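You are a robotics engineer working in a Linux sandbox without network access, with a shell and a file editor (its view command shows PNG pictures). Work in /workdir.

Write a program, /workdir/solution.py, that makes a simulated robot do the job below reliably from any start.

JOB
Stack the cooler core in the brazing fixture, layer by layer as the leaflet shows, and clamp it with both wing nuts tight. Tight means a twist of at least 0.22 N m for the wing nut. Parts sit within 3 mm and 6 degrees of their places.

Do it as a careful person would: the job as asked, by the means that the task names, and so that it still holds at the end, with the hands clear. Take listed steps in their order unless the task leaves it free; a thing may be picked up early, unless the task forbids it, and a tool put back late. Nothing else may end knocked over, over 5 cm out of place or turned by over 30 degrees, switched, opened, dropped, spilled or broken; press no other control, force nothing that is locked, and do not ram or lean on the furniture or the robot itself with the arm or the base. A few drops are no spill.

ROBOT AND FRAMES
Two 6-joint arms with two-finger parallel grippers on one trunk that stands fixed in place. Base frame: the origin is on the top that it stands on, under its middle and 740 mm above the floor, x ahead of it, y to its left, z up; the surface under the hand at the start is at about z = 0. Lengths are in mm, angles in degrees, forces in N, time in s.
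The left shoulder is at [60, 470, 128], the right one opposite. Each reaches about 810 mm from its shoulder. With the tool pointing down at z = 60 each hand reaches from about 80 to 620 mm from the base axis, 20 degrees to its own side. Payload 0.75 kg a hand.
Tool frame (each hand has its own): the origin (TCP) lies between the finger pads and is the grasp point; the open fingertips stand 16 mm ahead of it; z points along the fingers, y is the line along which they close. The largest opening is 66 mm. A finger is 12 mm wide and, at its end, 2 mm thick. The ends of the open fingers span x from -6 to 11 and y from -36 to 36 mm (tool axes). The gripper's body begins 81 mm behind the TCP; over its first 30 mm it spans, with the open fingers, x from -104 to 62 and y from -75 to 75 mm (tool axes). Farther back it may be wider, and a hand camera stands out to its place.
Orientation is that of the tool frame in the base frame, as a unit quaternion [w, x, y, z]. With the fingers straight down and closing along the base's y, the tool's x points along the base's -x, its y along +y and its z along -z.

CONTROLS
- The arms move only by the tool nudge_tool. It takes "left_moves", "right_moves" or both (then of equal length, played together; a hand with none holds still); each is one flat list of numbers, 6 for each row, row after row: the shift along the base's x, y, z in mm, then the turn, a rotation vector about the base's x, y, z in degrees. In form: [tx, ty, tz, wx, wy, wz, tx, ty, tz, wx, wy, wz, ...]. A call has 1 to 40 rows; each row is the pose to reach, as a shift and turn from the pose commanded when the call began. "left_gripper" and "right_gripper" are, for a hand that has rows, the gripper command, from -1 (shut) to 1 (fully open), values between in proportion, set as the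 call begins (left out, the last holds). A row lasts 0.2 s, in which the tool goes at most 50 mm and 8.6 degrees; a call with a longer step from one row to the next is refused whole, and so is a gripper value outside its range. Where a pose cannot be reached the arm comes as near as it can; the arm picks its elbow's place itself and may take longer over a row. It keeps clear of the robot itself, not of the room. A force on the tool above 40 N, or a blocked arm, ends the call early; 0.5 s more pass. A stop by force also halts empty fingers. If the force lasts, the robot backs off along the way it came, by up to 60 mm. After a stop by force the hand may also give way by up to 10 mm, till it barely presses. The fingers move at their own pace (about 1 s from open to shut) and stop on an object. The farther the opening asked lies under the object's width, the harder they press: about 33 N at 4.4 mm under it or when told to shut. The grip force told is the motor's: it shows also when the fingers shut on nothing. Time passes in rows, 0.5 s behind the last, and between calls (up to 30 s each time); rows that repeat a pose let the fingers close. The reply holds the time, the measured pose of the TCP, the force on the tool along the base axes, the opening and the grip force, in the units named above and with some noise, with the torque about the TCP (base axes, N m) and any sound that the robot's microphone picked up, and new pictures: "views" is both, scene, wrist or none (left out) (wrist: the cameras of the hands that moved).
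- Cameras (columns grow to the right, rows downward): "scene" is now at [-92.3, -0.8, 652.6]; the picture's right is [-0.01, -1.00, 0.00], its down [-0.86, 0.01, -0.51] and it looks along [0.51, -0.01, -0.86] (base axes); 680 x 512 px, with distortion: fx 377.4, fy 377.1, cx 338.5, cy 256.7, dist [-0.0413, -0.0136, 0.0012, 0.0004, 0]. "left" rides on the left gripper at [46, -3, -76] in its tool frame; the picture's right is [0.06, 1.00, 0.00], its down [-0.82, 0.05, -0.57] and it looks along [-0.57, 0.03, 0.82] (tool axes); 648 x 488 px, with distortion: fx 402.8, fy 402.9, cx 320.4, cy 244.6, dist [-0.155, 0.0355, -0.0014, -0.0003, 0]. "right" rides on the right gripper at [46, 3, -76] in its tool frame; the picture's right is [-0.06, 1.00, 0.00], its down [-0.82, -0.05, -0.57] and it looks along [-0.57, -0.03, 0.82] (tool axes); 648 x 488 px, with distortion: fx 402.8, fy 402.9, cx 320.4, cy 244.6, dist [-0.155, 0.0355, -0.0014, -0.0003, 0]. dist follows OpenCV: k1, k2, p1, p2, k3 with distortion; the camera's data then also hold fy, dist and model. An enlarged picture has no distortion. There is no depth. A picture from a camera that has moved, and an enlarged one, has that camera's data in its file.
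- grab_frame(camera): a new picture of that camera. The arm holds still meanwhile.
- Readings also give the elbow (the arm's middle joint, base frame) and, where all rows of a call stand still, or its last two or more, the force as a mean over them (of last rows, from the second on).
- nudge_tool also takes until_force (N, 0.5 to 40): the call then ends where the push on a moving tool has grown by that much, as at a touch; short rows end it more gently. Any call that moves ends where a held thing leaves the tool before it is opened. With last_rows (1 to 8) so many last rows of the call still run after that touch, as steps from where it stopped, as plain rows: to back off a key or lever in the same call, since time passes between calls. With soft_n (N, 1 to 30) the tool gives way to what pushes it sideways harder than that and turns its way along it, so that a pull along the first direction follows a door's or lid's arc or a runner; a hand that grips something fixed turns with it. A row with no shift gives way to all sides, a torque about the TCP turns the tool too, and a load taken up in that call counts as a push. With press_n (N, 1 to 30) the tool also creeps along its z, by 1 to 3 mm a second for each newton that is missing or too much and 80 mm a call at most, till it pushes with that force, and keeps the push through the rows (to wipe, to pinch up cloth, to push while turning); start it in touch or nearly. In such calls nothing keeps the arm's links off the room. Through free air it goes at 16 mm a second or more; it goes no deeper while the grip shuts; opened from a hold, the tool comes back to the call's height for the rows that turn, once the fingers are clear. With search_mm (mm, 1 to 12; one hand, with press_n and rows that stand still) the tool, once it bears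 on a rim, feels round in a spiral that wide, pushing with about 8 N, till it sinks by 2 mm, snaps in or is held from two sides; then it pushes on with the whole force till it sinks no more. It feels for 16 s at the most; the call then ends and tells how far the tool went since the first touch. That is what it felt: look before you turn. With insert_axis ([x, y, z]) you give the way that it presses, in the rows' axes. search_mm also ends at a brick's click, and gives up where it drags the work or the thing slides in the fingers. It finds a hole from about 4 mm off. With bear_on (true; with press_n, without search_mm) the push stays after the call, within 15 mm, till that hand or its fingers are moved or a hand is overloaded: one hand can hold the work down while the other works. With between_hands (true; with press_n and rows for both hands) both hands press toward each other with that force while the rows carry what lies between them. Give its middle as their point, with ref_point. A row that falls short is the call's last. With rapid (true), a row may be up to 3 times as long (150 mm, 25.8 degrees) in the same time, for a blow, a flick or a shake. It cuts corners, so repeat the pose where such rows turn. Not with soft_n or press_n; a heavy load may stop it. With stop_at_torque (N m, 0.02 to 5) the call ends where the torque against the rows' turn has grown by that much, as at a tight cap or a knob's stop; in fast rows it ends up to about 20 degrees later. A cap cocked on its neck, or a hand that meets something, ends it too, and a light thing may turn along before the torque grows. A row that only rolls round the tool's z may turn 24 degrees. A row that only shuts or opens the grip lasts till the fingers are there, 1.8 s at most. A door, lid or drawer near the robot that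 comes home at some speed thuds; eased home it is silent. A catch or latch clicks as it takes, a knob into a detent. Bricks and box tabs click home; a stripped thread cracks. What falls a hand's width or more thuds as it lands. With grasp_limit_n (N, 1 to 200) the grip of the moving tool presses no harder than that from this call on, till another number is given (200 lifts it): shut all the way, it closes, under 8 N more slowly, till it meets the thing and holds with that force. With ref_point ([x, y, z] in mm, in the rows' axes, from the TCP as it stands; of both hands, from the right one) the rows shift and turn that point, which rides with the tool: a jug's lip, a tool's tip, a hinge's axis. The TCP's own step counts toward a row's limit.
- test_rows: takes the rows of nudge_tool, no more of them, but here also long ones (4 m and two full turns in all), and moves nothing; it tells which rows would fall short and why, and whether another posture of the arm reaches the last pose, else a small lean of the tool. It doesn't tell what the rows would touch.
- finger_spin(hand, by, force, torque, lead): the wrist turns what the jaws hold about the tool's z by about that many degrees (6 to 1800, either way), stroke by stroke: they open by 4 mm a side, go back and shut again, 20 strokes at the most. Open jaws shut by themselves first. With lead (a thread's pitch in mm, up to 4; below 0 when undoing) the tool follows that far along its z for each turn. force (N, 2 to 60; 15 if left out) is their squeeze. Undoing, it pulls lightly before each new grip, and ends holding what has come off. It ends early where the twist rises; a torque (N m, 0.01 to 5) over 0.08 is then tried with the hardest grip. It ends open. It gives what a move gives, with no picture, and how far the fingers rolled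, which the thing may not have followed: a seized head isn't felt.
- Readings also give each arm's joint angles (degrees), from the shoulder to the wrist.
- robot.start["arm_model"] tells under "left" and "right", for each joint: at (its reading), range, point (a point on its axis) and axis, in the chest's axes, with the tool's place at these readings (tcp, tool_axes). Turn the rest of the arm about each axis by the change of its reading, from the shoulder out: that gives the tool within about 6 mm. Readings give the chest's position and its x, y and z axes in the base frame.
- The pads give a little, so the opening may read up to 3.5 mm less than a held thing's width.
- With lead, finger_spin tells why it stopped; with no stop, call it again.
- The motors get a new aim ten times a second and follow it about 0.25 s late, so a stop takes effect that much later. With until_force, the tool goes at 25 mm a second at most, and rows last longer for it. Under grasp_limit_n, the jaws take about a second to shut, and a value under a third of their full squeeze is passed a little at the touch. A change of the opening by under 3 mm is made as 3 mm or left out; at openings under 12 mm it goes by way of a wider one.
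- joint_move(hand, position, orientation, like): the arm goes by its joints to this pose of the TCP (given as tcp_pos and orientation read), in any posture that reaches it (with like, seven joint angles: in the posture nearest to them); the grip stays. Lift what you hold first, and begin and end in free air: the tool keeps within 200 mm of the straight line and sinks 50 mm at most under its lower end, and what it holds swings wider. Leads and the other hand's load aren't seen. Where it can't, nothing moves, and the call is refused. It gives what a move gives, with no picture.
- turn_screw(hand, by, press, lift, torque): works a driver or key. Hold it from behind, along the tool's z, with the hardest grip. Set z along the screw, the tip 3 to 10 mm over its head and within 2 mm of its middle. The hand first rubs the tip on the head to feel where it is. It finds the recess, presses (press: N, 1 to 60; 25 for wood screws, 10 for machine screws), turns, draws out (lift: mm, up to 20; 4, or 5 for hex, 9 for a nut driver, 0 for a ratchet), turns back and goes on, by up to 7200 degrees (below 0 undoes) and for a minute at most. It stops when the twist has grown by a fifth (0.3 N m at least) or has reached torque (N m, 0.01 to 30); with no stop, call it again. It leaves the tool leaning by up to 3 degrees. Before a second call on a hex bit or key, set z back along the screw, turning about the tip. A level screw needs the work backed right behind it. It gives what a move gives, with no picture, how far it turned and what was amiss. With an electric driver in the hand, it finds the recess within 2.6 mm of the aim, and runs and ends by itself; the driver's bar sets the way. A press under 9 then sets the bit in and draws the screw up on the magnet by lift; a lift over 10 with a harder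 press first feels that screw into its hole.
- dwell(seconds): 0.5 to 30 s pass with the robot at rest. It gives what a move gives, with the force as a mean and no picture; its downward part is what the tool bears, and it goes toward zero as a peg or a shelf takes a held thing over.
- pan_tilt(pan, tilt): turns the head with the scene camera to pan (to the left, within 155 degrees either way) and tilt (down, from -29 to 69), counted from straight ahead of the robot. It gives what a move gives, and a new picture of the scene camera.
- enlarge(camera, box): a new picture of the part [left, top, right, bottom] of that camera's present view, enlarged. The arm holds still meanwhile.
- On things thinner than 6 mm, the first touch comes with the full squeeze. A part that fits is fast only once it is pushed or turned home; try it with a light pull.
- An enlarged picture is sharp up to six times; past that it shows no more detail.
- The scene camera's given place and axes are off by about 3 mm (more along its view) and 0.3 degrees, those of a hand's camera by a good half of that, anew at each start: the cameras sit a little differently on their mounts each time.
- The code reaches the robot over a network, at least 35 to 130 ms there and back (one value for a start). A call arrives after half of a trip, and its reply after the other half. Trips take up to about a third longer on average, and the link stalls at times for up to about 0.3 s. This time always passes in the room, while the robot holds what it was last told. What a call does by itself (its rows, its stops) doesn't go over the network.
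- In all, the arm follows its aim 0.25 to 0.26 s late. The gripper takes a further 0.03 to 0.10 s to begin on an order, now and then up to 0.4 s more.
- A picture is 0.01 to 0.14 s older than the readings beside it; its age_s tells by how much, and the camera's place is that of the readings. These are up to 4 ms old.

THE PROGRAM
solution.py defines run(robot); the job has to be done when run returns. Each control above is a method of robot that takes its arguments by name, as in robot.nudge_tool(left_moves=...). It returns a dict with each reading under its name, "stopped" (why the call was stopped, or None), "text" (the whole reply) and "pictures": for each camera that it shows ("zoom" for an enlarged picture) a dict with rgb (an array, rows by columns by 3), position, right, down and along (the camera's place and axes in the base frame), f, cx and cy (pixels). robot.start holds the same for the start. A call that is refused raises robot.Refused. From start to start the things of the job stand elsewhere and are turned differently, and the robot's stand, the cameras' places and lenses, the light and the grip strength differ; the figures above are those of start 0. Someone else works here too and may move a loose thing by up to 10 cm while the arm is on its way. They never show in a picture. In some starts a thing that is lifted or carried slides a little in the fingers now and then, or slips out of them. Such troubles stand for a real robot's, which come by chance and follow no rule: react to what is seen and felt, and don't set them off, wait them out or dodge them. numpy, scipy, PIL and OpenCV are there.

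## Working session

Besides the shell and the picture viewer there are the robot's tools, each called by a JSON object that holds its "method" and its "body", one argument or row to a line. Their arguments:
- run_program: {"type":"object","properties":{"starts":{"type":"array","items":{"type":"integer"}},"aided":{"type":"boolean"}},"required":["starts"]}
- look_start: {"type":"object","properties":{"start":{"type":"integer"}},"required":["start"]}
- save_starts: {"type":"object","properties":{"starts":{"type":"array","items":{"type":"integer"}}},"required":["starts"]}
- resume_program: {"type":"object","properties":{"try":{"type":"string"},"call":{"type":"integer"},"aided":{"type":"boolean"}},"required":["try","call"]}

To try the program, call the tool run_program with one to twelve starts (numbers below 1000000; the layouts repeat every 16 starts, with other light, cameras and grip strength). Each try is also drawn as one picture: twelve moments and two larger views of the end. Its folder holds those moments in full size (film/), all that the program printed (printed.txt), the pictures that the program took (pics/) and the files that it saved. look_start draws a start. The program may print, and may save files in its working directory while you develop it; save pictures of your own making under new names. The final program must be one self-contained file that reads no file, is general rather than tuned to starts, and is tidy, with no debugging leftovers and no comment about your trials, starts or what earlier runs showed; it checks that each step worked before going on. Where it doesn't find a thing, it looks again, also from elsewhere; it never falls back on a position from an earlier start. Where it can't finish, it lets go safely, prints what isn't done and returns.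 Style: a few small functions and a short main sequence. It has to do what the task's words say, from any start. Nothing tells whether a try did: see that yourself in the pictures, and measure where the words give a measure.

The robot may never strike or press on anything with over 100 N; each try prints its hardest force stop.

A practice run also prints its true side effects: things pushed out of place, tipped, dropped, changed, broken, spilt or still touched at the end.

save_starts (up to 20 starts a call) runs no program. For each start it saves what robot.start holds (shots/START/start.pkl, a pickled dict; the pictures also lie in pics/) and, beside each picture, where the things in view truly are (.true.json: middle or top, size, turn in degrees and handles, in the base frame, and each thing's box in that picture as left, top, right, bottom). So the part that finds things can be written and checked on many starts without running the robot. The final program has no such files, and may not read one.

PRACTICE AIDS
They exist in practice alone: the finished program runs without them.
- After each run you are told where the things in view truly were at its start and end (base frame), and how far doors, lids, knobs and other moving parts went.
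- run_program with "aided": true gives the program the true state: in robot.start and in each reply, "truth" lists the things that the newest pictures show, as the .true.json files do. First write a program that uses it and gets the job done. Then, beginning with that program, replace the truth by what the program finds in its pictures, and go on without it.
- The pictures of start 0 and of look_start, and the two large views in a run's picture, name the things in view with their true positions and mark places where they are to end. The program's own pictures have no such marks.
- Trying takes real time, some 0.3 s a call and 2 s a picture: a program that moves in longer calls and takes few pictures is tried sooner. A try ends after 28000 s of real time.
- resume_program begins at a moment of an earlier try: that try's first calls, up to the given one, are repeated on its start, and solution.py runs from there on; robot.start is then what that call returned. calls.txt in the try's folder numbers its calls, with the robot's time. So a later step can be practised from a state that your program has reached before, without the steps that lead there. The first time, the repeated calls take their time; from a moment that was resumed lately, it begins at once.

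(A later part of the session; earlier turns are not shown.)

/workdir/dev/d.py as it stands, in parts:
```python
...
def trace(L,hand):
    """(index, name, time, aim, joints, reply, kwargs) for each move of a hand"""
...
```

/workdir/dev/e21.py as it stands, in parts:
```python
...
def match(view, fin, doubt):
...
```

{"method": "run_program", "body": {
  "starts": [208,209,210,211,212,213,214,215,216,217,218,219]
}}

```text
start 208: the program ran to its end; ended at 2027 s after 939 calls; force stops 0; side effects: none; picture: runs/035_start208/film.png
truly, at the start (base frame, mm): thick side plate middle [502.0, -165.0, 15.0], turned -90.0 degrees; short bar middle [570.0, -140.0, 5.0], turned 46.0 degrees; short bar middle [128.0, -176.0, 5.0], turned -37.0 degrees; wide fin middle [321.0, 310.0, 5.0], turned -93.0 degrees; thin parting sheet middle [417.0, -165.0, 13.0], turned -90.0 degrees; long bar middle [513.0, 241.0, 5.0], turned -87.0 degrees; long bar middle [474.0, 468.0, 5.0], turned 2.0 degrees; narrow fin middle [423.0, 344.0, 5.0], turned -109.0 degrees; thin parting sheet middle [332.0, -165.0, 13.0], turned -90.0 degrees; short bar middle [260.0, 240.0, 5.0], turned 16.0 degrees; short bar middle [414.0, 182.0, 5.0], turned -53.0 degrees; wide fin middle [119.0, 282.0, 5.0], turned -96.0 degrees; thick side plate middle [247.0, -165.0, 15.0], turned -90.0 degrees; graphite block middle [404.0, 48.0, 5.0], turned -90.0 degrees; pressure bar middle [499.0, 44.0, 5.0], turned -80.0 degrees; wing nut middle [387.0, -440.0, 10.0], turned 47.0 degrees
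truly, at the end (base frame, mm): thick side plate middle [260.0, 70.0, 52.0], turned 90.0 degrees; short bar middle [263.0, 144.0, 45.0], turned 90.0 degrees; short bar middle [261.0, -6.0, 45.0], turned 90.0 degrees; wide fin middle [261.0, 69.0, 45.0], turned 90.0 degrees; thin parting sheet middle [260.0, 71.0, 39.0], turned 90.0 degrees; long bar middle [237.0, 70.0, 33.0], turned 90.0 degrees; long bar middle [283.0, 69.0, 33.0], turned -90.0 degrees; narrow fin middle [261.0, 69.0, 33.0], turned 90.0 degrees; thin parting sheet middle [259.0, 71.0, 28.0], turned 90.0 degrees; short bar middle [260.0, 145.0, 22.0], turned 90.0 degrees; short bar middle [260.0, -6.0, 22.0], turned 90.0 degrees; wide fin middle [261.0, 70.0, 22.0], turned 90.0 degrees; thick side plate middle [260.0, 70.0, 14.0], turned 90.0 degrees; graphite block middle [260.0, 70.0, 60.0], turned 90.0 degrees; pressure bar middle [261.0, 69.0, 70.0], turned 90.0 degrees; wing nut middle [260.0, 155.0, 85.0], turned -108.0 degrees
Trouble: the thick plate slipped out of the right hand.
Trouble: the thick plate slipped out of the right hand.
Trouble: the left hand met something 6 mm too early.
The core is stacked and both wing nuts are tight.
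calls 940 real 1757 s

start 209: the program ran to its end; ended at 2080 s after 988 calls; force stops 0; side effects: none; picture: runs/035_start209/film.png
truly, at the start (base frame, mm): thick side plate middle [452.0, -215.0, 15.0], turned -90.0 degrees; short bar middle [378.0, -417.0, 5.0], turned 61.0 degrees; short bar middle [297.0, -396.0, 5.0], turned -128.0 degrees; wide fin middle [288.0, 302.0, 5.0], turned -83.0 degrees; thin parting sheet middle [367.0, -215.0, 13.0], turned -90.0 degrees; long bar middle [519.0, 333.0, 5.0], turned -152.0 degrees; long bar middle [438.0, 163.0, 5.0], turned -90.0 degrees; narrow fin middle [378.0, 288.0, 5.0], turned -94.0 degrees; thin parting sheet middle [282.0, -215.0, 13.0], turned -90.0 degrees; short bar middle [477.0, -94.0, 5.0], turned 65.0 degrees; short bar middle [400.0, -62.0, 5.0], turned 101.0 degrees; wide fin middle [145.0, 271.0, 5.0], turned -171.0 degrees; thick side plate middle [197.0, -215.0, 15.0], turned -90.0 degrees; graphite block middle [359.0, 52.0, 5.0], turned -80.0 degrees; pressure bar middle [505.0, 88.0, 5.0], turned 110.0 degrees; wing nut middle [431.0, -340.0, 10.0], turned 50.0 degrees
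truly, at the end (base frame, mm): thick side plate middle [210.0, 20.0, 52.0], turned 90.0 degrees; short bar middle [210.0, -56.0, 22.0], turned -90.0 degrees; short bar middle [211.0, 96.0, 22.0], turned -89.0 degrees; wide fin middle [211.0, 19.0, 45.0], turned 90.0 degrees; thin parting sheet middle [210.0, 20.0, 39.0], turned 90.0 degrees; long bar middle [188.0, 20.0, 33.0], turned 90.0 degrees; long bar middle [233.0, 20.0, 33.0], turned 90.0 degrees; narrow fin middle [211.0, 19.0, 33.0], turned 90.0 degrees; thin parting sheet middle [210.0, 21.0, 28.0], turned 90.0 degrees; short bar middle [210.0, -56.0, 45.0], turned 90.0 degrees; short bar middle [210.0, 95.0, 45.0], turned 90.0 degrees; wide fin middle [211.0, 19.0, 22.0], turned 90.0 degrees; thick side plate middle [209.0, 20.0, 14.0], turned 90.0 degrees; graphite block middle [210.0, 19.0, 60.0], turned 90.0 degrees; pressure bar middle [211.0, 21.0, 70.0], turned -90.0 degrees; wing nut middle [210.0, -65.0, 85.0], turned -107.0 degrees
Trouble: the short bar is not where it was.
Trouble: the thin sheet slipped out of the right hand.
Trouble: the right hand met something 7 mm too early.
Trouble: the right hand met something 15 mm too early.
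The core is stacked and both wing nuts are tight.
calls 989 real 1795 s

start 210: the program ran to its end; ended at 1812 s after 850 calls; force stops 0; side effects: none; picture: runs/035_start210/film.png
truly, at the start (base frame, mm): thick side plate middle [504.0, -233.0, 15.0], turned -85.0 degrees; short bar middle [78.0, -349.0, 5.0], turned -14.0 degrees; short bar middle [286.0, -401.0, 5.0], turned 139.0 degrees; wide fin middle [323.0, 276.0, 5.0], turned 95.0 degrees; thin parting sheet middle [420.0, -241.0, 13.0], turned -85.0 degrees; long bar middle [592.0, 223.0, 5.0], turned -108.0 degrees; long bar middle [181.0, 284.0, 5.0], turned -125.0 degrees; narrow fin middle [440.0, 222.0, 5.0], turned -87.0 degrees; thin parting sheet middle [335.0, -249.0, 13.0], turned -85.0 degrees; short bar middle [339.0, 13.0, 5.0], turned 19.0 degrees; short bar middle [555.0, 58.0, 5.0], turned 111.0 degrees; wide fin middle [93.0, 117.0, 5.0], turned 9.0 degrees; thick side plate middle [250.0, -256.0, 15.0], turned -85.0 degrees; graphite block middle [436.0, -19.0, 5.0], turned -62.0 degrees; pressure bar middle [111.0, -77.0, 5.0], turned 91.0 degrees; wing nut middle [454.0, -361.0, 10.0], turned -150.0 degrees
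truly, at the end (base frame, mm): thick side plate middle [261.0, -31.0, 52.0], turned 90.0 degrees; short bar middle [260.0, -106.0, 45.0], turned -90.0 degrees; short bar middle [261.0, -106.0, 22.0], turned -90.0 degrees; wide fin middle [261.0, -32.0, 44.0], turned -90.0 degrees; thin parting sheet middle [260.0, -31.0, 39.0], turned 90.0 degrees; long bar middle [238.0, -29.0, 33.0], turned -90.0 degrees; long bar middle [283.0, -30.0, 33.0], turned -90.0 degrees; narrow fin middle [261.0, -31.0, 33.0], turned 90.0 degrees; thin parting sheet middle [261.0, -30.0, 27.0], turned 90.0 degrees; short bar middle [260.0, 45.0, 22.0], turned 90.0 degrees; short bar middle [261.0, 43.0, 44.0], turned 91.0 degrees; wide fin middle [261.0, -31.0, 22.0], turned -90.0 degrees; thick side plate middle [260.0, -31.0, 14.0], turned 90.0 degrees; graphite block middle [261.0, -30.0, 59.0], turned -90.0 degrees; pressure bar middle [260.0, -30.0, 69.0], turned -90.0 degrees; wing nut middle [261.0, 54.0, 84.0], turned 73.0 degrees
Trouble: the thick plate slipped out of the right hand.
The core is stacked and both wing nuts are tight.
calls 851 real 1769 s

start 211: the program ran to its end; ended at 1883 s after 897 calls; force stops 0; side effects: none; picture: runs/035_start211/film.png
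truly, at the start (base frame, mm): thick side plate middle [535.0, -147.0, 15.0], turned -82.0 degrees; short bar middle [478.0, -330.0, 5.0], turned -129.0 degrees; short bar middle [281.0, -352.0, 5.0], turned -155.0 degrees; wide fin middle [423.0, 132.0, 5.0], turned -98.0 degrees; thin parting sheet middle [451.0, -159.0, 13.0], turned -82.0 degrees; long bar middle [493.0, 300.0, 5.0], turned 95.0 degrees; long bar middle [460.0, 305.0, 5.0], turned -90.0 degrees; narrow fin middle [352.0, 362.0, 5.0], turned 35.0 degrees; thin parting sheet middle [367.0, -172.0, 13.0], turned -82.0 degrees; short bar middle [183.0, -302.0, 5.0], turned -87.0 degrees; short bar middle [381.0, -21.0, 5.0], turned -84.0 degrees; wide fin middle [106.0, 304.0, 5.0], turned 134.0 degrees; thick side plate middle [283.0, -185.0, 15.0], turned -82.0 degrees; graphite block middle [555.0, 159.0, 5.0], turned 88.0 degrees; pressure bar middle [496.0, 70.0, 5.0], turned -90.0 degrees; wing nut middle [361.0, -308.0, 10.0], turned -4.0 degrees
truly, at the end (base frame, mm): thick side plate middle [259.0, 69.0, 52.0], turned -90.0 degrees; short bar middle [261.0, 145.0, 45.0], turned 90.0 degrees; short bar middle [261.0, -6.0, 22.0], turned 90.0 degrees; wide fin middle [260.0, 69.0, 22.0], turned 90.0 degrees; thin parting sheet middle [260.0, 69.0, 39.0], turned 90.0 degrees; long bar middle [238.0, 70.0, 33.0], turned -90.0 degrees; long bar middle [282.0, 69.0, 33.0], turned 90.0 degrees; narrow fin middle [261.0, 70.0, 33.0], turned -90.0 degrees; thin parting sheet middle [260.0, 70.0, 28.0], turned 90.0 degrees; short bar middle [261.0, -6.0, 45.0], turned 90.0 degrees; short bar middle [260.0, 145.0, 22.0], turned -90.0 degrees; wide fin middle [260.0, 68.0, 45.0], turned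 90.0 degrees; thick side plate middle [260.0, 69.0, 14.0], turned 90.0 degrees; graphite block middle [259.0, 70.0, 60.0], turned 90.0 degrees; pressure bar middle [260.0, 69.0, 70.0], turned 90.0 degrees; wing nut middle [259.0, -15.0, 85.0], turned 64.0 degrees
Trouble: the left hand met something 7 mm too early.
The core is stacked and both wing nuts are tight.
calls 898 real 1606 s

start 212: the program ran to its end; ended at 2439 s after 1200 calls; force stops 0; side effects: none; picture: runs/035_start212/film.png
truly, at the start (base frame, mm): thick side plate middle [395.0, -172.0, 15.0], turned -94.0 degrees; short bar middle [371.0, -355.0, 5.0], turned -47.0 degrees; short bar middle [320.0, -293.0, 5.0], turned -81.0 degrees; wide fin middle [224.0, 379.0, 5.0], turned -101.0 degrees; thin parting sheet middle [311.0, -165.0, 13.0], turned -94.0 degrees; long bar middle [607.0, 332.0, 5.0], turned -151.0 degrees; long bar middle [410.0, 204.0, 5.0], turned -2.0 degrees; narrow fin middle [406.0, 346.0, 5.0], turned 91.0 degrees; thin parting sheet middle [226.0, -159.0, 13.0], turned -94.0 degrees; short bar middle [477.0, 335.0, 5.0], turned 47.0 degrees; short bar middle [119.0, -6.0, 5.0], turned -58.0 degrees; wide fin middle [152.0, 233.0, 5.0], turned -177.0 degrees; thick side plate middle [141.0, -152.0, 15.0], turned -94.0 degrees; graphite block middle [390.0, 79.0, 5.0], turned -111.0 degrees; pressure bar middle [490.0, 39.0, 5.0], turned -87.0 degrees; wing nut middle [460.0, -324.0, 10.0], turned -68.0 degrees
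truly, at the end (base frame, mm): thick side plate middle [259.0, 73.0, 52.0], turned 90.0 degrees; short bar middle [259.0, -2.0, 45.0], turned 90.0 degrees; short bar middle [260.0, -2.0, 22.0], turned 90.0 degrees; wide fin middle [261.0, 73.0, 45.0], turned -90.0 degrees; thin parting sheet middle [259.0, 73.0, 39.0], turned 90.0 degrees; long bar middle [239.0, 74.0, 33.0], turned -90.0 degrees; long bar middle [283.0, 74.0, 33.0], turned 90.0 degrees; thin parting sheet middle [260.0, 74.0, 28.0], turned 90.0 degrees; short bar middle [261.0, 149.0, 22.0], turned 90.0 degrees; short bar middle [261.0, 149.0, 45.0], turned -91.0 degrees; wide fin middle [261.0, 72.0, 22.0], turned 90.0 degrees; thick side plate middle [260.0, 74.0, 14.0], turned 90.0 degrees; graphite block middle [260.0, 74.0, 60.0], turned 90.0 degrees; pressure bar middle [260.0, 74.0, 70.0], turned 90.0 degrees; wing nut middle [260.0, 159.0, 85.0], turned -105.0 degrees; wing nut middle [260.0, -11.0, 85.0], turned -108.0 degrees
Trouble: the long bar slipped out of the left hand.
Trouble: the left hand met something 5 mm too early.
Trouble: the left hand met something 5 mm too early.
Trouble: the wide fin does not come to rest over its place.
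Trouble: the wide fin slipped out of the left hand.
Trouble: the left hand met something 6 mm too early.
Trouble: the left hand met something 6 mm too early.
The core is stacked and both wing nuts are tight.
calls 1201 real 2069 s

start 213: the program ran to its end; ended at 2260 s after 1120 calls; force stops 0; side effects: none; picture: runs/035_start213/film.png
truly, at the start (base frame, mm): thick side plate middle [564.0, -285.0, 15.0], turned -95.0 degrees; short bar middle [321.0, -383.0, 5.0], turned 76.0 degrees; short bar middle [79.0, -344.0, 5.0], turned -161.0 degrees; wide fin middle [311.0, 142.0, 5.0], turned -170.0 degrees; thin parting sheet middle [479.0, -278.0, 13.0], turned -95.0 degrees; long bar middle [572.0, 230.0, 5.0], turned -116.0 degrees; long bar middle [455.0, 229.0, 5.0], turned -106.0 degrees; narrow fin middle [380.0, 284.0, 5.0], turned -78.0 degrees; thin parting sheet middle [395.0, -270.0, 13.0], turned -95.0 degrees; short bar middle [106.0, 118.0, 5.0], turned 52.0 degrees; short bar middle [156.0, -85.0, 5.0], turned 54.0 degrees; wide fin middle [133.0, 301.0, 5.0], turned 18.0 degrees; thick side plate middle [310.0, -263.0, 15.0], turned -95.0 degrees; graphite block middle [389.0, -29.0, 5.0], turned -85.0 degrees; pressure bar middle [507.0, -60.0, 5.0], turned -97.0 degrees; wing nut middle [224.0, -350.0, 10.0], turned -117.0 degrees
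truly, at the end (base frame, mm): thick side plate middle [259.0, -27.0, 52.0], turned -91.0 degrees; short bar middle [258.0, -104.0, 22.0], turned -90.0 degrees; short bar middle [251.0, 48.0, 45.0], turned 89.0 degrees; wide fin middle [258.0, -27.0, 22.0], turned 89.0 degrees; thin parting sheet middle [259.0, -27.0, 39.0], turned 89.0 degrees; long bar middle [238.0, -27.0, 33.0], turned 89.0 degrees; long bar middle [281.0, -27.0, 33.0], turned -91.0 degrees; thin parting sheet middle [259.0, -27.0, 28.0], turned 89.0 degrees; short bar middle [261.0, 48.0, 22.0], turned 89.0 degrees; short bar middle [258.0, -104.0, 45.0], turned -90.0 degrees; wide fin middle [259.0, -27.0, 45.0], turned -91.0 degrees; thick side plate middle [258.0, -28.0, 14.0], turned 89.0 degrees; graphite block middle [258.0, -29.0, 60.0], turned 89.0 degrees; pressure bar middle [259.0, -28.0, 70.0], turned -91.0 degrees; wing nut middle [260.0, 57.0, 85.0], turned 70.0 degrees; wing nut middle [257.0, -113.0, 84.0], turned -7.0 degrees
Trouble: the left hand met something 4 mm too early.
Trouble: the left hand met something 6 mm too early.
Trouble: the wing nut does not show between the fingers.
Trouble: the right hand met something 15 mm too early.
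Trouble: the wing nut does not show between the fingers.
Trouble: the wing nut slipped out of the right hand.
The core is stacked and both wing nuts are tight.
calls 1121 real 2239 s

start 214: the program ran to its end; ended at 1977 s after 1470 calls; force stops 0; side effects: none; picture: runs/035_start214/film.png
truly, at the start (base frame, mm): thick side plate middle [510.0, -206.0, 15.0], turned -92.0 degrees; short bar middle [523.0, 34.0, 5.0], turned -99.0 degrees; short bar middle [458.0, 39.0, 5.0], turned -176.0 degrees; wide fin middle [310.0, 337.0, 5.0], turned -78.0 degrees; thin parting sheet middle [425.0, -203.0, 13.0], turned -92.0 degrees; long bar middle [460.0, 278.0, 5.0], turned -87.0 degrees; long bar middle [550.0, 178.0, 5.0], turned 85.0 degrees; narrow fin middle [397.0, 341.0, 5.0], turned -87.0 degrees; thin parting sheet middle [340.0, -200.0, 13.0], turned -92.0 degrees; short bar middle [163.0, 253.0, 5.0], turned 60.0 degrees; short bar middle [169.0, 68.0, 5.0], turned 9.0 degrees; wide fin middle [205.0, 420.0, 5.0], turned 72.0 degrees; thick side plate middle [255.0, -197.0, 15.0], turned -92.0 degrees; graphite block middle [417.0, 121.0, 5.0], turned 2.0 degrees; pressure bar middle [604.0, 197.0, 5.0], turned 92.0 degrees; wing nut middle [248.0, -330.0, 10.0], turned -178.0 degrees
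truly, at the end (base frame, mm): thick side plate middle [260.0, 70.0, 52.0], turned 90.0 degrees; short bar middle [260.0, 146.0, 45.0], turned -89.0 degrees; short bar middle [261.0, -6.0, 45.0], turned -90.0 degrees; wide fin middle [261.0, 69.0, 22.0], turned 90.0 degrees; thin parting sheet middle [261.0, 71.0, 39.0], turned 90.0 degrees; long bar middle [283.0, 71.0, 33.0], turned 90.0 degrees; long bar middle [238.0, 70.0, 33.0], turned -90.0 degrees; narrow fin middle [261.0, 71.0, 33.0], turned 90.0 degrees; thin parting sheet middle [260.0, 69.0, 28.0], turned 90.0 degrees; short bar middle [261.0, -6.0, 22.0], turned -90.0 degrees; short bar middle [261.0, 145.0, 22.0], turned 90.0 degrees; wide fin middle [260.0, 69.0, 45.0], turned 90.0 degrees; thick side plate middle [261.0, 70.0, 14.0], turned 90.0 degrees; graphite block middle [261.0, 71.0, 60.0], turned -90.0 degrees; pressure bar middle [259.0, 70.0, 70.0], turned -90.0 degrees; wing nut middle [260.0, -15.0, 85.0], turned -112.0 degrees
The core is stacked and both wing nuts are tight.
calls 1471 real 1767 s

start 215: the program ran to its end; ended at 1955 s after 933 calls; force stops 0; side effects: none; picture: runs/035_start215/film.png
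truly, at the start (base frame, mm): thick side plate middle [436.0, -130.0, 15.0], turned -83.0 degrees; short bar middle [284.0, -291.0, 5.0], turned 142.0 degrees; short bar middle [323.0, -364.0, 5.0], turned -121.0 degrees; wide fin middle [322.0, 294.0, 5.0], turned -98.0 degrees; thin parting sheet middle [352.0, -139.0, 13.0], turned -83.0 degrees; long bar middle [529.0, 326.0, 5.0], turned 120.0 degrees; long bar middle [446.0, 318.0, 5.0], turned 92.0 degrees; narrow fin middle [400.0, 296.0, 5.0], turned -88.0 degrees; thin parting sheet middle [268.0, -149.0, 13.0], turned -83.0 degrees; short bar middle [429.0, -2.0, 5.0], turned 88.0 degrees; short bar middle [547.0, 211.0, 5.0], turned 2.0 degrees; wide fin middle [160.0, 264.0, 5.0], turned -3.0 degrees; thick side plate middle [183.0, -159.0, 15.0], turned -83.0 degrees; graphite block middle [377.0, 108.0, 5.0], turned -103.0 degrees; pressure bar middle [487.0, 91.0, 5.0], turned -89.0 degrees; wing nut middle [559.0, -355.0, 10.0], turned 47.0 degrees
truly, at the end (base frame, mm): thick side plate middle [259.0, 69.0, 52.0], turned 90.0 degrees; short bar middle [260.0, -6.0, 45.0], turned -90.0 degrees; short bar middle [260.0, -6.0, 22.0], turned 90.0 degrees; wide fin middle [260.0, 69.0, 45.0], turned 90.0 degrees; thin parting sheet middle [260.0, 70.0, 39.0], turned 90.0 degrees; long bar middle [238.0, 71.0, 33.0], turned -89.0 degrees; long bar middle [282.0, 70.0, 33.0], turned -90.0 degrees; narrow fin middle [261.0, 70.0, 33.0], turned 90.0 degrees; thin parting sheet middle [259.0, 70.0, 28.0], turned 90.0 degrees; short bar middle [261.0, 145.0, 45.0], turned -90.0 degrees; short bar middle [260.0, 146.0, 22.0], turned 90.0 degrees; wide fin middle [259.0, 69.0, 22.0], turned 90.0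 degrees; thick side plate middle [259.0, 70.0, 14.0], turned 90.0 degrees; graphite block middle [260.0, 70.0, 60.0], turned 90.0 degrees; pressure bar middle [259.0, 70.0, 70.0], turned -90.0 degrees; wing nut middle [260.0, 155.0, 85.0], turned -109.0 degrees
Trouble: the short bar is not where it was.
Trouble: the left hand met something 6 mm too early.
Trouble: the left hand met something 6 mm too early.
The core is stacked and both wing nuts are tight.
calls 934 real 1666 s

start 216: the program ran to its end; ended at 1869 s after 873 calls; force stops 0; side effects: none; picture: runs/035_start216/film.png
truly, at the start (base frame, mm): thick side plate middle [487.0, -229.0, 15.0], turned -92.0 degrees; short bar middle [482.0, -388.0, 5.0], turned -148.0 degrees; short bar middle [434.0, -110.0, 5.0], turned 81.0 degrees; wide fin middle [315.0, 281.0, 5.0], turned -73.0 degrees; thin parting sheet middle [402.0, -226.0, 13.0], turned -92.0 degrees; long bar middle [556.0, 219.0, 5.0], turned 117.0 degrees; long bar middle [457.0, 337.0, 5.0], turned 82.0 degrees; narrow fin middle [407.0, 281.0, 5.0], turned -91.0 degrees; thin parting sheet middle [317.0, -224.0, 13.0], turned -92.0 degrees; short bar middle [441.0, 161.0, 5.0], turned -134.0 degrees; short bar middle [272.0, 179.0, 5.0], turned -108.0 degrees; wide fin middle [184.0, 280.0, 5.0], turned 83.0 degrees; thick side plate middle [232.0, -221.0, 15.0], turned -92.0 degrees; graphite block middle [380.0, 39.0, 5.0], turned -104.0 degrees; pressure bar middle [549.0, -18.0, 5.0], turned -122.0 degrees; wing nut middle [224.0, -364.0, 10.0], turned -129.0 degrees
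truly, at the end (base frame, mm): thick side plate middle [260.0, 20.0, 52.0], turned 90.0 degrees; short bar middle [259.0, -56.0, 45.0], turned 90.0 degrees; short bar middle [259.0, -56.0, 22.0], turned -90.0 degrees; wide fin middle [260.0, 18.0, 45.0], turned 90.0 degrees; thin parting sheet middle [260.0, 19.0, 39.0], turned 90.0 degrees; long bar middle [239.0, 17.0, 33.0], turned -90.0 degrees; long bar middle [282.0, 20.0, 33.0], turned -90.0 degrees; thin parting sheet middle [259.0, 19.0, 28.0], turned 90.0 degrees; short bar middle [261.0, 94.0, 45.0], turned 90.0 degrees; short bar middle [261.0, 94.0, 22.0], turned -91.0 degrees; wide fin middle [260.0, 18.0, 22.0], turned -90.0 degrees; thick side plate middle [259.0, 19.0, 14.0], turned 90.0 degrees; graphite block middle [260.0, 20.0, 60.0], turned 90.0 degrees; pressure bar middle [260.0, 19.0, 70.0], turned -90.0 degrees; wing nut middle [260.0, 104.0, 85.0], turned 77.0 degrees; wing nut middle [259.0, -65.0, 85.0], turned 77.0 degrees
The core is stacked and both wing nuts are tight.
calls 874 real 1525 s

start 217: the program ran to its end; ended at 1910 s after 873 calls; force stops 0; side effects: none; picture: runs/035_start217/film.png
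truly, at the start (base frame, mm): thick side plate middle [502.0, -165.0, 15.0], turned -90.0 degrees; short bar middle [370.0, -323.0, 5.0], turned -151.0 degrees; short bar middle [112.0, -254.0, 5.0], turned 74.0 degrees; wide fin middle [294.0, 353.0, 5.0], turned -100.0 degrees; thin parting sheet middle [417.0, -165.0, 13.0], turned -90.0 degrees; long bar middle [531.0, 308.0, 5.0], turned 85.0 degrees; long bar middle [411.0, 198.0, 5.0], turned 179.0 degrees; narrow fin middle [407.0, 337.0, 5.0], turned -80.0 degrees; thin parting sheet middle [332.0, -165.0, 13.0], turned -90.0 degrees; short bar middle [396.0, -53.0, 5.0], turned 151.0 degrees; short bar middle [141.0, 202.0, 5.0], turned -82.0 degrees; wide fin middle [66.0, 301.0, 5.0], turned -68.0 degrees; thick side plate middle [247.0, -165.0, 15.0], turned -90.0 degrees; graphite block middle [406.0, 91.0, 5.0], turned -98.0 degrees; pressure bar middle [540.0, 60.0, 5.0], turned 72.0 degrees; wing nut middle [305.0, -392.0, 10.0], turned -2.0 degrees
truly, at the end (base frame, mm): thick side plate middle [259.0, 69.0, 52.0], turned 90.0 degrees; short bar middle [262.0, 145.0, 45.0], turned 89.0 degrees; short bar middle [260.0, -6.0, 22.0], turned -90.0 degrees; wide fin middle [260.0, 68.0, 22.0], turned 90.0 degrees; thin parting sheet middle [260.0, 69.0, 39.0], turned 90.0 degrees; long bar middle [240.0, 70.0, 33.0], turned -90.0 degrees; long bar middle [282.0, 69.0, 33.0], turned 90.0 degrees; narrow fin middle [261.0, 69.0, 33.0], turned 90.0 degrees; thin parting sheet middle [260.0, 70.0, 28.0], turned 89.0 degrees; short bar middle [260.0, -6.0, 45.0], turned -90.0 degrees; short bar middle [262.0, 144.0, 22.0], turned -90.0 degrees; wide fin middle [260.0, 68.0, 45.0], turned -90.0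 degrees; thick side plate middle [260.0, 69.0, 14.0], turned 90.0 degrees; graphite block middle [260.0, 69.0, 60.0], turned 90.0 degrees; pressure bar middle [259.0, 69.0, 70.0], turned 90.0 degrees; wing nut middle [260.0, 154.0, 85.0], turned -101.0 degrees
Trouble: the thick plate slipped out of the right hand.
Trouble: the short bar is not where it was.
Trouble: the thin sheet slipped out of the right hand.
The core is stacked and both wing nuts are tight.
calls 874 real 1684 s

start 218: the program ran to its end; ended at 1907 s after 968 calls; force stops 5, the hardest at 52 N; side effects: none; picture: runs/035_start218/film.png
truly, at the start (base frame, mm): thick side plate middle [391.0, -152.0, 15.0], turned -92.0 degrees; short bar middle [155.0, -358.0, 5.0], turned 15.0 degrees; short bar middle [399.0, -284.0, 5.0], turned -165.0 degrees; wide fin middle [316.0, 278.0, 5.0], turned -104.0 degrees; thin parting sheet middle [306.0, -149.0, 13.0], turned -92.0 degrees; long bar middle [541.0, 395.0, 5.0], turned -69.0 degrees; long bar middle [457.0, 334.0, 5.0], turned -99.0 degrees; narrow fin middle [400.0, 299.0, 5.0], turned -87.0 degrees; thin parting sheet middle [221.0, -145.0, 13.0], turned -92.0 degrees; short bar middle [122.0, 61.0, 5.0], turned -168.0 degrees; short bar middle [335.0, 51.0, 5.0], turned 172.0 degrees; wide fin middle [116.0, 239.0, 5.0], turned 90.0 degrees; thick side plate middle [136.0, -142.0, 15.0], turned -92.0 degrees; graphite block middle [468.0, 72.0, 5.0], turned -98.0 degrees; pressure bar middle [573.0, 118.0, 5.0], turned -107.0 degrees; wing nut middle [474.0, -243.0, 10.0], turned 26.0 degrees
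truly, at the end (base frame, mm): thick side plate middle [260.0, 70.0, 52.0], turned 90.0 degrees; short bar middle [260.0, -6.0, 22.0], turned 90.0 degrees; wide fin middle [260.0, 69.0, 45.0], turned 90.0 degrees; thin parting sheet middle [260.0, 71.0, 39.0], turned 90.0 degrees; long bar middle [237.0, 69.0, 33.0], turned 90.0 degrees; short bar middle [260.0, -6.0, 45.0], turned -90.0 degrees; wide fin middle [261.0, 69.0, 22.0], turned -90.0 degrees; thick side plate middle [260.0, 70.0, 15.0], turned 90.0 degrees; graphite block middle [260.0, 69.0, 60.0], turned 90.0 degrees; pressure bar middle [260.0, 69.0, 73.0], turned -90.0 degrees; wing nut middle [474.0, -243.0, 10.0], turned 26.0 degrees; wing nut middle [266.0, -150.0, 8.0], turned -48.0 degrees; short threaded boss middle [245.0, 540.0, 12.0], turned 0.0 degrees; star knob middle [320.0, 540.0, 14.0], turned 0.0 degrees; foot plate middle [245.0, 622.0, 8.0], turned -90.0 degrees; tank lid middle [330.0, 630.0, 6.0], turned -90.0 degrees
Trouble: the thin sheet slipped out of the right hand.
Trouble: the narrow fin is not where it was.
Trouble: the right hand met something 16 mm too early.
Trouble: the right hand met something 15 mm too early.
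Trouble: the wing nut slipped out of the right hand.
Trouble: the right arm was stopped: stopped in row 4 (right hand): the force on the tool passed its limit at 52 N (the readings are from after the stop); the commanded pose is now the measured one.
Trouble: the right arm was stopped: stopped in row 3 (right hand): the force on the tool passed its limit at 50 N (the readings are from after the stop); the commanded pose is now the measured one.
Trouble: the right arm was stopped: stopped in row 4 (right hand): the force on the tool passed its limit at 40 N (the readings are from after the stop); the commanded pose is now the measured one.
Trouble: the right arm was stopped: stopped in row 4 (right hand): the force on the tool passed its limit at 50 N (the readings are from after the stop); the commanded pose is now the measured one.
Giving up. Not done: put the right wing nut on; put the left wing nut on; tighten the right wing nut; tighten the left wing nut; check the right wing nut again.
calls 969 real 1711 s

start 219: the program ran to its end; ended at 1914 s after 944 calls; force stops 0; side effects: none; picture: runs/035_start219/film.png
truly, at the start (base frame, mm): thick side plate middle [354.0, -220.0, 15.0], turned -86.0 degrees; short bar middle [359.0, -371.0, 5.0], turned 180.0 degrees; short bar middle [559.0, -326.0, 5.0], turned -86.0 degrees; wide fin middle [285.0, 252.0, 5.0], turned -87.0 degrees; thin parting sheet middle [269.0, -225.0, 13.0], turned -86.0 degrees; long bar middle [562.0, 333.0, 5.0], turned 157.0 degrees; long bar middle [538.0, 132.0, 5.0], turned 113.0 degrees; narrow fin middle [374.0, 231.0, 5.0], turned -94.0 degrees; thin parting sheet middle [184.0, -231.0, 13.0], turned -86.0 degrees; short bar middle [200.0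, 191.0, 5.0], turned 147.0 degrees; short bar middle [300.0, -7.0, 5.0], turned 144.0 degrees; wide fin middle [56.0, 289.0, 5.0], turned 174.0 degrees; thick side plate middle [99.0, -237.0, 15.0], turned -86.0 degrees; graphite block middle [373.0, 20.0, 5.0], turned -90.0 degrees; pressure bar middle [444.0, 94.0, 5.0], turned -83.0 degrees; wing nut middle [193.0, -382.0, 10.0], turned 163.0 degrees
truly, at the end (base frame, mm): thick side plate middle [210.0, 21.0, 15.0], turned 90.0 degrees; short bar middle [365.0, -371.0, 5.0], turned -179.0 degrees; short bar middle [211.0, -54.0, 45.0], turned -90.0 degrees; wide fin middle [211.0, 21.0, 22.0], turned 90.0 degrees; thin parting sheet middle [209.0, 21.0, 39.0], turned 90.0 degrees; long bar middle [188.0, 21.0, 33.0], turned -90.0 degrees; wide fin middle [210.0, 24.0, 45.0], turned -91.0 degrees; thick side plate middle [99.0, -237.0, 15.0], turned -86.0 degrees; graphite block middle [373.0, 20.0, 5.0], turned -90.0 degrees; pressure bar middle [444.0, 94.0, 5.0], turned -83.0 degrees; wing nut middle [193.0, -382.0, 10.0], turned 163.0 degrees; wing nut middle [450.0, -301.0, 10.0], turned 95.0 degrees; star knob middle [270.0, 490.0, 14.0], turned 0.0 degrees; short threaded boss middle [195.0, 490.0, 12.0], turned 0.0 degrees; foot plate middle [195.0, 572.0, 8.0], turned -90.0 degrees; slotted tank middle [370.0, 540.0, 38.0], turned 0.0 degrees
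Trouble: the short bar is not where it was.
Trouble: the thin sheet slipped out of the right hand.
Trouble: the thin sheet slipped out of the right hand.
Trouble: the thin sheet slipped out of the left hand.
Trouble: the jaws closed to 18 mm on the thin sheet.
Trouble: the jaws closed to 25 mm on the thin sheet.
Trouble: the right hand met something 6 mm too early.
Trouble: the right hand met something 6 mm too early.
Trouble: the right hand met something 7 mm too early.
Trouble: the right hand met something 6 mm too early.
Trouble: the right hand met something 6 mm too early.
Trouble: the right hand met something 8 mm too early.
Giving up. Not done: lay a short bar in layer 6; lay a thick plate in layer 7; lay a graphite block in layer 8; lay a pressure bar in layer 9; put the right wing nut on; put the left wing nut on; tighten the right wing nut; tighten the left wing nut; check the right wing nut again.
calls 945 real 1719 s
```

```bash
cd /workdir; ls runs/035_start213/pics | sed 's/^[0-9]*_//' | sort | uniq -c; ls runs/035_start213/film | head -30 | tr '\n' ' '; cat > dev/tr.sh <<'E'
#!/bin/bash
# tr.sh RUN FROM TO : trace lines between two calls
awk -v a=$2 -v b=$3 '{ if (match($0,/@[0-9]+/)) c=substr($0,RSTART+1,RLENGTH-1)+0; if (c>=a && c<=b) print }' /workdir/runs/$1/trace.txt | sed 's/  */ /g' | cut -c1-${4:-130}
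E
chmod +x dev/tr.sh; for s in 208 209 211 212 213 215 218 219; do echo "## $s"; grep -E "^==|TROUBLE|MOVED" runs/035_start$s/trace.txt | grep -B1 -E "TROUBLE|MOVED" | grep -v "^--" | cut -c1-70 | sed 's/Trouble: //; s/ t[0-9]*//' | tr '\n' ';'; echo; done
```

```text
     47 left.json
     47 left.png
     77 right.json
     77 right.png
     36 scene.json
     36 scene.png
    105 zoom.json
    105 zoom.png
00_0s.png 01_128s.png 02_253s.png 03_552s.png 04_822s.png 05_1116s.png 06_1333s.png 07_1526s.png 08_1668s.png 09_1786s.png 10_1944s.png 11_2260s.png ## 208
==hick plate @79 t173;TROUBLE @89 the thick plate slipped out of the right han;==hick plate @114 t250;TROUBLE @123 the thick plate slipped out of the right ha;== graphite block @585;TROUBLE @606 the left hand met something 6 mm too early;
## 209
== short bar @112;TROUBLE @117 the short bar is not where it was.;==hin sheet @236 t483;TROUBLE @247 the thin sheet slipped out of the right han;==hick plate @564 t1142;TROUBLE @588 the right hand met something 7 mm too earl;== nut @724;TROUBLE @743 the right hand met something 15 mm too ear;
## 211
== short bar @448;TROUBLE @491 the left hand met something 7 mm too early.;
## 212
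== long bar @235;TROUBLE @247 the long bar slipped out of the left hand.;== long bar @345;TROUBLE @385 the left hand met something 5 mm too early.;== long bar @406;TROUBLE @438 the left hand met something 5 mm too early.;== wide fin @585;TROUBLE @621 the wide fin does not come to rest over it;TROUBLE @629 the wide fin slipped out of the left hand.;  FIXTURE MOVED [-4.  -0.3 -0.  -0.  -0.  -0.1];== short bar @685;TROUBLE @706 the left hand met something 6 mm too early;== short bar @728;TROUBLE @753 the left hand met something 6 mm too early;
## 213
== long bar @299;TROUBLE @341 the left hand met something 4 mm too early.;== short bar @498;TROUBLE @552 the left hand met something 6 mm too early;== nut @753;TROUBLE @766 the wing nut does not show between the fin;== nut @790;TROUBLE @813 the right hand met something 15 mm too ear;== nut @838;TROUBLE @854 the wing nut does not show between the fin;== nut @876;TROUBLE @904 the wing nut slipped out of the right hand;==ighten @1031 t2030;  FIXTURE MOVED [-1.1 -0.4 -0.   0.   0.  -0.9];
## 215
== short bar @118;TROUBLE @124 the short bar is not where it was.;== graphite block @547;TROUBLE @571 the left hand met something 6 mm too early;== graphite block @594;TROUBLE @614 the left hand met something 6 mm too early;
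## 218
==hin sheet @205 t412;TROUBLE @214 the thin sheet slipped out of the right han;== narrow fin @313;TROUBLE @318 the narrow fin is not where it was.;==hick plate @572 t1116;TROUBLE @602 the right hand met something 16 mm too ear;== nut @745;TROUBLE @766 the right hand met something 15 mm too ear;== nut @790;TROUBLE @800 the wing nut slipped out of the right hand;== nut @830;TROUBLE @848 the right arm was stopped: stopped in row ;== nut @879;TROUBLE @885 the right arm was stopped: stopped in row ;== nut @914;TROUBLE @925 the right arm was stopped: stopped in row ;== nut @955;TROUBLE @961 the right arm was stopped: stopped in row ;
## 219
== short bar @177;TROUBLE @183 the short bar is not where it was.;==hin sheet @229 t478;TROUBLE @241 the thin sheet slipped out of the right han;==hin sheet @267 t571;TROUBLE @282 the thin sheet slipped out of the right han;==hin sheet @308 t671;TROUBLE @320 the thin sheet slipped out of the left hand;==hin sheet @349 t763;TROUBLE @361 the jaws closed to 18 mm on the thin sheet.;==hin sheet @388 t854;TROUBLE @401 the jaws closed to 25 mm on the thin sheet.;== short bar @660;TROUBLE @700 the right hand met something 6 mm too earl;== short bar @720;TROUBLE @742 the right hand met something 6 mm too earl;== short bar @762;TROUBLE @787 the right hand met something 7 mm too earl;== short bar @808;TROUBLE @837 the right hand met something 6 mm too earl;== short bar @858;TROUBLE @887 the right hand met something 6 mm too earl;== short bar @907;TROUBLE @931 the right hand met something 8 mm too earl;
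```

```bash
cd /workdir; dev/tr.sh 035_start213 498 660 110 | grep -v take_bear
```

```text
 fin 95 @498 stack_part/head wide fin True [ 0.4 -0. 0. 0. 0. 0. ]
== short bar @498 t1004
 take right short bar [ 74.3 -338.4 0. ] yaw 19 hold [ 0. 18. 2.4] lean 10 cost 8.2 to [160. 0. 0.] @509 t1004
 lower z32 [0.3 0.8 1.3 0. 0.2 0.2] @513
 fit 97 @514 look_at/hand short bar q 1.00/45 s 0.98 x [ 0.1 -2.6 -0.4 -0. 0. -0.2]
 top 9.6
 lower z2 [-0.8 0.7 -0.2 0.2 -0.1 0.4] @516
 trim z2 [-0.3 1. -0.1 0.3 -0.1 0.3] @519
 took gap 9.0 force 23.0 @520 t1029
 lower z32 [-0.2 0.8 -2.6 -0.2 0. 0.4] @524
 lower z2 [-0.1 -0.2 0.2 -0.4 0. 0.2] @525
 take left short bar [160. -0.1 0. ] yaw 0 hold [0. 0. 1.5] lean 0 cost 0.0 to [257.7 46.3 43.8] @529 t1051
 lower z32 [ 0.3 -0.6 -1.1 0.2 0. 0. ] @536
 fit 99 @537 look_at/hand short bar q 0.70/87 s 0.69 x [ 0.1 0.9 -0.5 -0. 0. -0.2]
 top 9.5
 lower z1 [ 0.8 0.2 -0.1 0.2 0. -0.1] @539
 trim z1 [ 0.8 0.2 -0.1 0.2 0. -0.1] @539
 took gap 52.9 force 22.4 @540 t1079
 fit 100 @545 check_grip/hand short bar q 0.93/111 s 0.93 x [-0.1 0.1 0.1 -0. 3.9 0.1]
 trim z99 [-0.3 -0.1 -0.4 0.3 -0. -0. ] @546
 fit 101 @547 check_grip/hand short bar q 1.00/111 s 0.99 x [-0.1 -0. -0.2 0. 0.5 0.1]
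 fit 102 @547 check_aim/hand fixture q 0.93/241 s 0.84 x [-0. -0.1 -0.2 0. -0. -0. ]
 trim z99 [-0.4 0.1 -0.3 0.7 -0.1 0.1] @547
 lower z55 [ 1. 1. -0.8 0.1 -0. -0.1] @548
 trim z55 [ 0.5 -0.1 -0.6 -0.2 0.1 -0.1] @549
 lower z53 [-0.2 -1.9 0.1 -0.8 -0.2 -0.2] @550
TROUBLE @552 t1103 Trouble: the left hand met something 6 mm too early.
 lower z31 [ 0.2 0.8 -1. -0. 0.1 0.1] @557
 lower z1 [-0.2 1. 0.1 -0. 0.1 0.1] @558
survey @574 t1137 missing []
== short bar @574 t1137
 take left short bar [160.1 0.9 0. ] yaw 0 hold [0. 0. 1.5] lean 0 cost 0.0 to [257.7 46.3 43.8] @574 t1137
 lower z32 [ 1.7 0.4 -0.2 -0.1 -0. 0.1] @578
 fit 104 @579 look_at/hand short bar q 0.72/87 s 0.71 x [ 0.2 -0.4 -0.5 -0. 0. 0. ]
 top 9.5
 lower z1 [-0.7 0.4 0. -0.1 -0. -0.1] @581
 trim z1 [-0.7 0.4 -0. -0.1 -0. -0.1] @581
 took gap 52.9 force 22.1 @582 t1157
 fit 105 @587 check_grip/hand short bar q 0.97/110 s 0.96 x [-0. 0.1 0.5 0.1 -0.3 -0.1]
 trim z99 [ 0.3 -0. -0.2 0.1 -0.5 0.2] @591
 fit 106 @592 check_grip/hand short bar q 0.95/110 s 0.95 x [-0. 0. -0. -0. -0.2 0.1]
 fit 107 @592 check_aim/hand fixture q 0.93/245 s 0.90 x [-0.1 -0.1 -0.2 0. 0. -0. ]
 trim z99 [ 0. 0. 0. -0.1 -0.5 0.2] @592
 lower z55 [-0.2 0.8 -0.6 0.1 0. 0.1] @593
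 trim z55 [ 0.4 -0.2 -0.4 -0.2 -0.1 0.1] @594
 lower z53 [ 0.9 -1.8 0.3 -0.3 -0.2 0.1] @595
 lower z44 [ 0.3 -1.4 1.9 -0.3 -0.1 -0. ] @596
 lower z42 [-0.1 -0.1 1.3 -0.1 -0.1 0. ] @597
 trim z42 [-0.1 -0.1 1.3 -0.1 -0.1 0. ] @597
 fit 108 @606 stack_part/head short bar q 1.00/85 s 0.99 x [-0.6 -0.5 -0. 0. -0.5 0.1]
== thick plate @606 t1202
 take right thick plate [ 560.7 -284.8 12. ] yaw -95 hold [ 0. 0. -1.6] lean 5 cost 5.2 to [257.3 -27.9 55.8] 
 lower z40 [ 1.6 0.3 0.7 -0.1 -0.2 -0.2] @610
 fit 110 @611 look_at/hand thick plate q 1.00/131 s 0.99 x [-0.7 0.1 -0.6 -0. -0. 0. ]
 top 16.4
 lower z10 [-0.7 0.1 -1.1 0. 0. -0.1] @613
 trim z10 [-0.7 0.1 -1.1 0. 0. -0.1] @613
 took gap 53.3 force 33.3 @614 t1224
 fit 111 @618 check_grip/hand thick plate q 1.00/146 s 0.99 x [ 1.2 -0.1 -0.7 -0.1 -0. 0.1]
 trim z98 [ 0.5 0.5 -0.8 -0.1 0.5 -0. ] @623
 fit 112 @624 check_grip/hand thick plate q 1.00/147 s 0.99 x [-0.3 0. 0.1 -0. -0.1 0. ]
 fit 113 @625 check_aim/head thick plate q 1.00/163 s 1.00 x [ 0.2 0.2 -0.3 -0.2 0.1 -0.1]
 trim z99 [-0. -0.9 0.7 -0.4 0.6 -0.3] @629
 fit 114 @630 check_grip/hand thick plate q 1.00/147 s 0.99 x [-0.2 -0.2 0.3 0.1 -0.2 0. ]
 fit 115 @631 check_aim/head thick plate q 1.00/161 s 1.00 x [ 0.3 0.3 -0.3 -0.2 0.2 -0.1]
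 trim z99 [-0.2 0.1 1.1 -0.2 0.7 0.2] @633
 lower z51 [ 0.7 0.9 4.6 0.4 -0.3 0. ] @635
 fit 116 @644 stack_part/head thick plate q 0.97/228 s 0.97 x [-0.5 0.2 -0.6 -1.8 0.2 0.3]
 fit 117 @644 stack_part/head thick plate q 1.00/227 s 0.99 x [-0.5 0.1 -0.7 -0.7 0.2 0.3]
== graphite block @644 t1272
 take right graphite block [386.6 -27.1 0. ] yaw 95 hold [0. 0. 1.5] lean 0 cost 0.0 to [257.3 -27.9 58.8] @64
 lower z31 [-1. 0.4 2. 0.1 -0.1 -0.1] @648
 fit 119 @649 look_at/hand graphite block q 0.97/125 s 0.96 x [-1.3 -0.2 -0.2 -0. -0. -0. ]
 top 9.8
 lower z1 [-0.6 -0.5 0.8 0.2 -0.2 0.2] @651
 trim z2 [-0.6 -0.5 -0. 0.2 -0.2 0.2] @651
 took gap 53.6 force 22.7 @652 t1290
 fit 120 @658 check_grip/hand graphite block q 1.00/143 s 0.99 x [ 1.6 -0.1 -0.9 0.2 -0.9 0. ]
```

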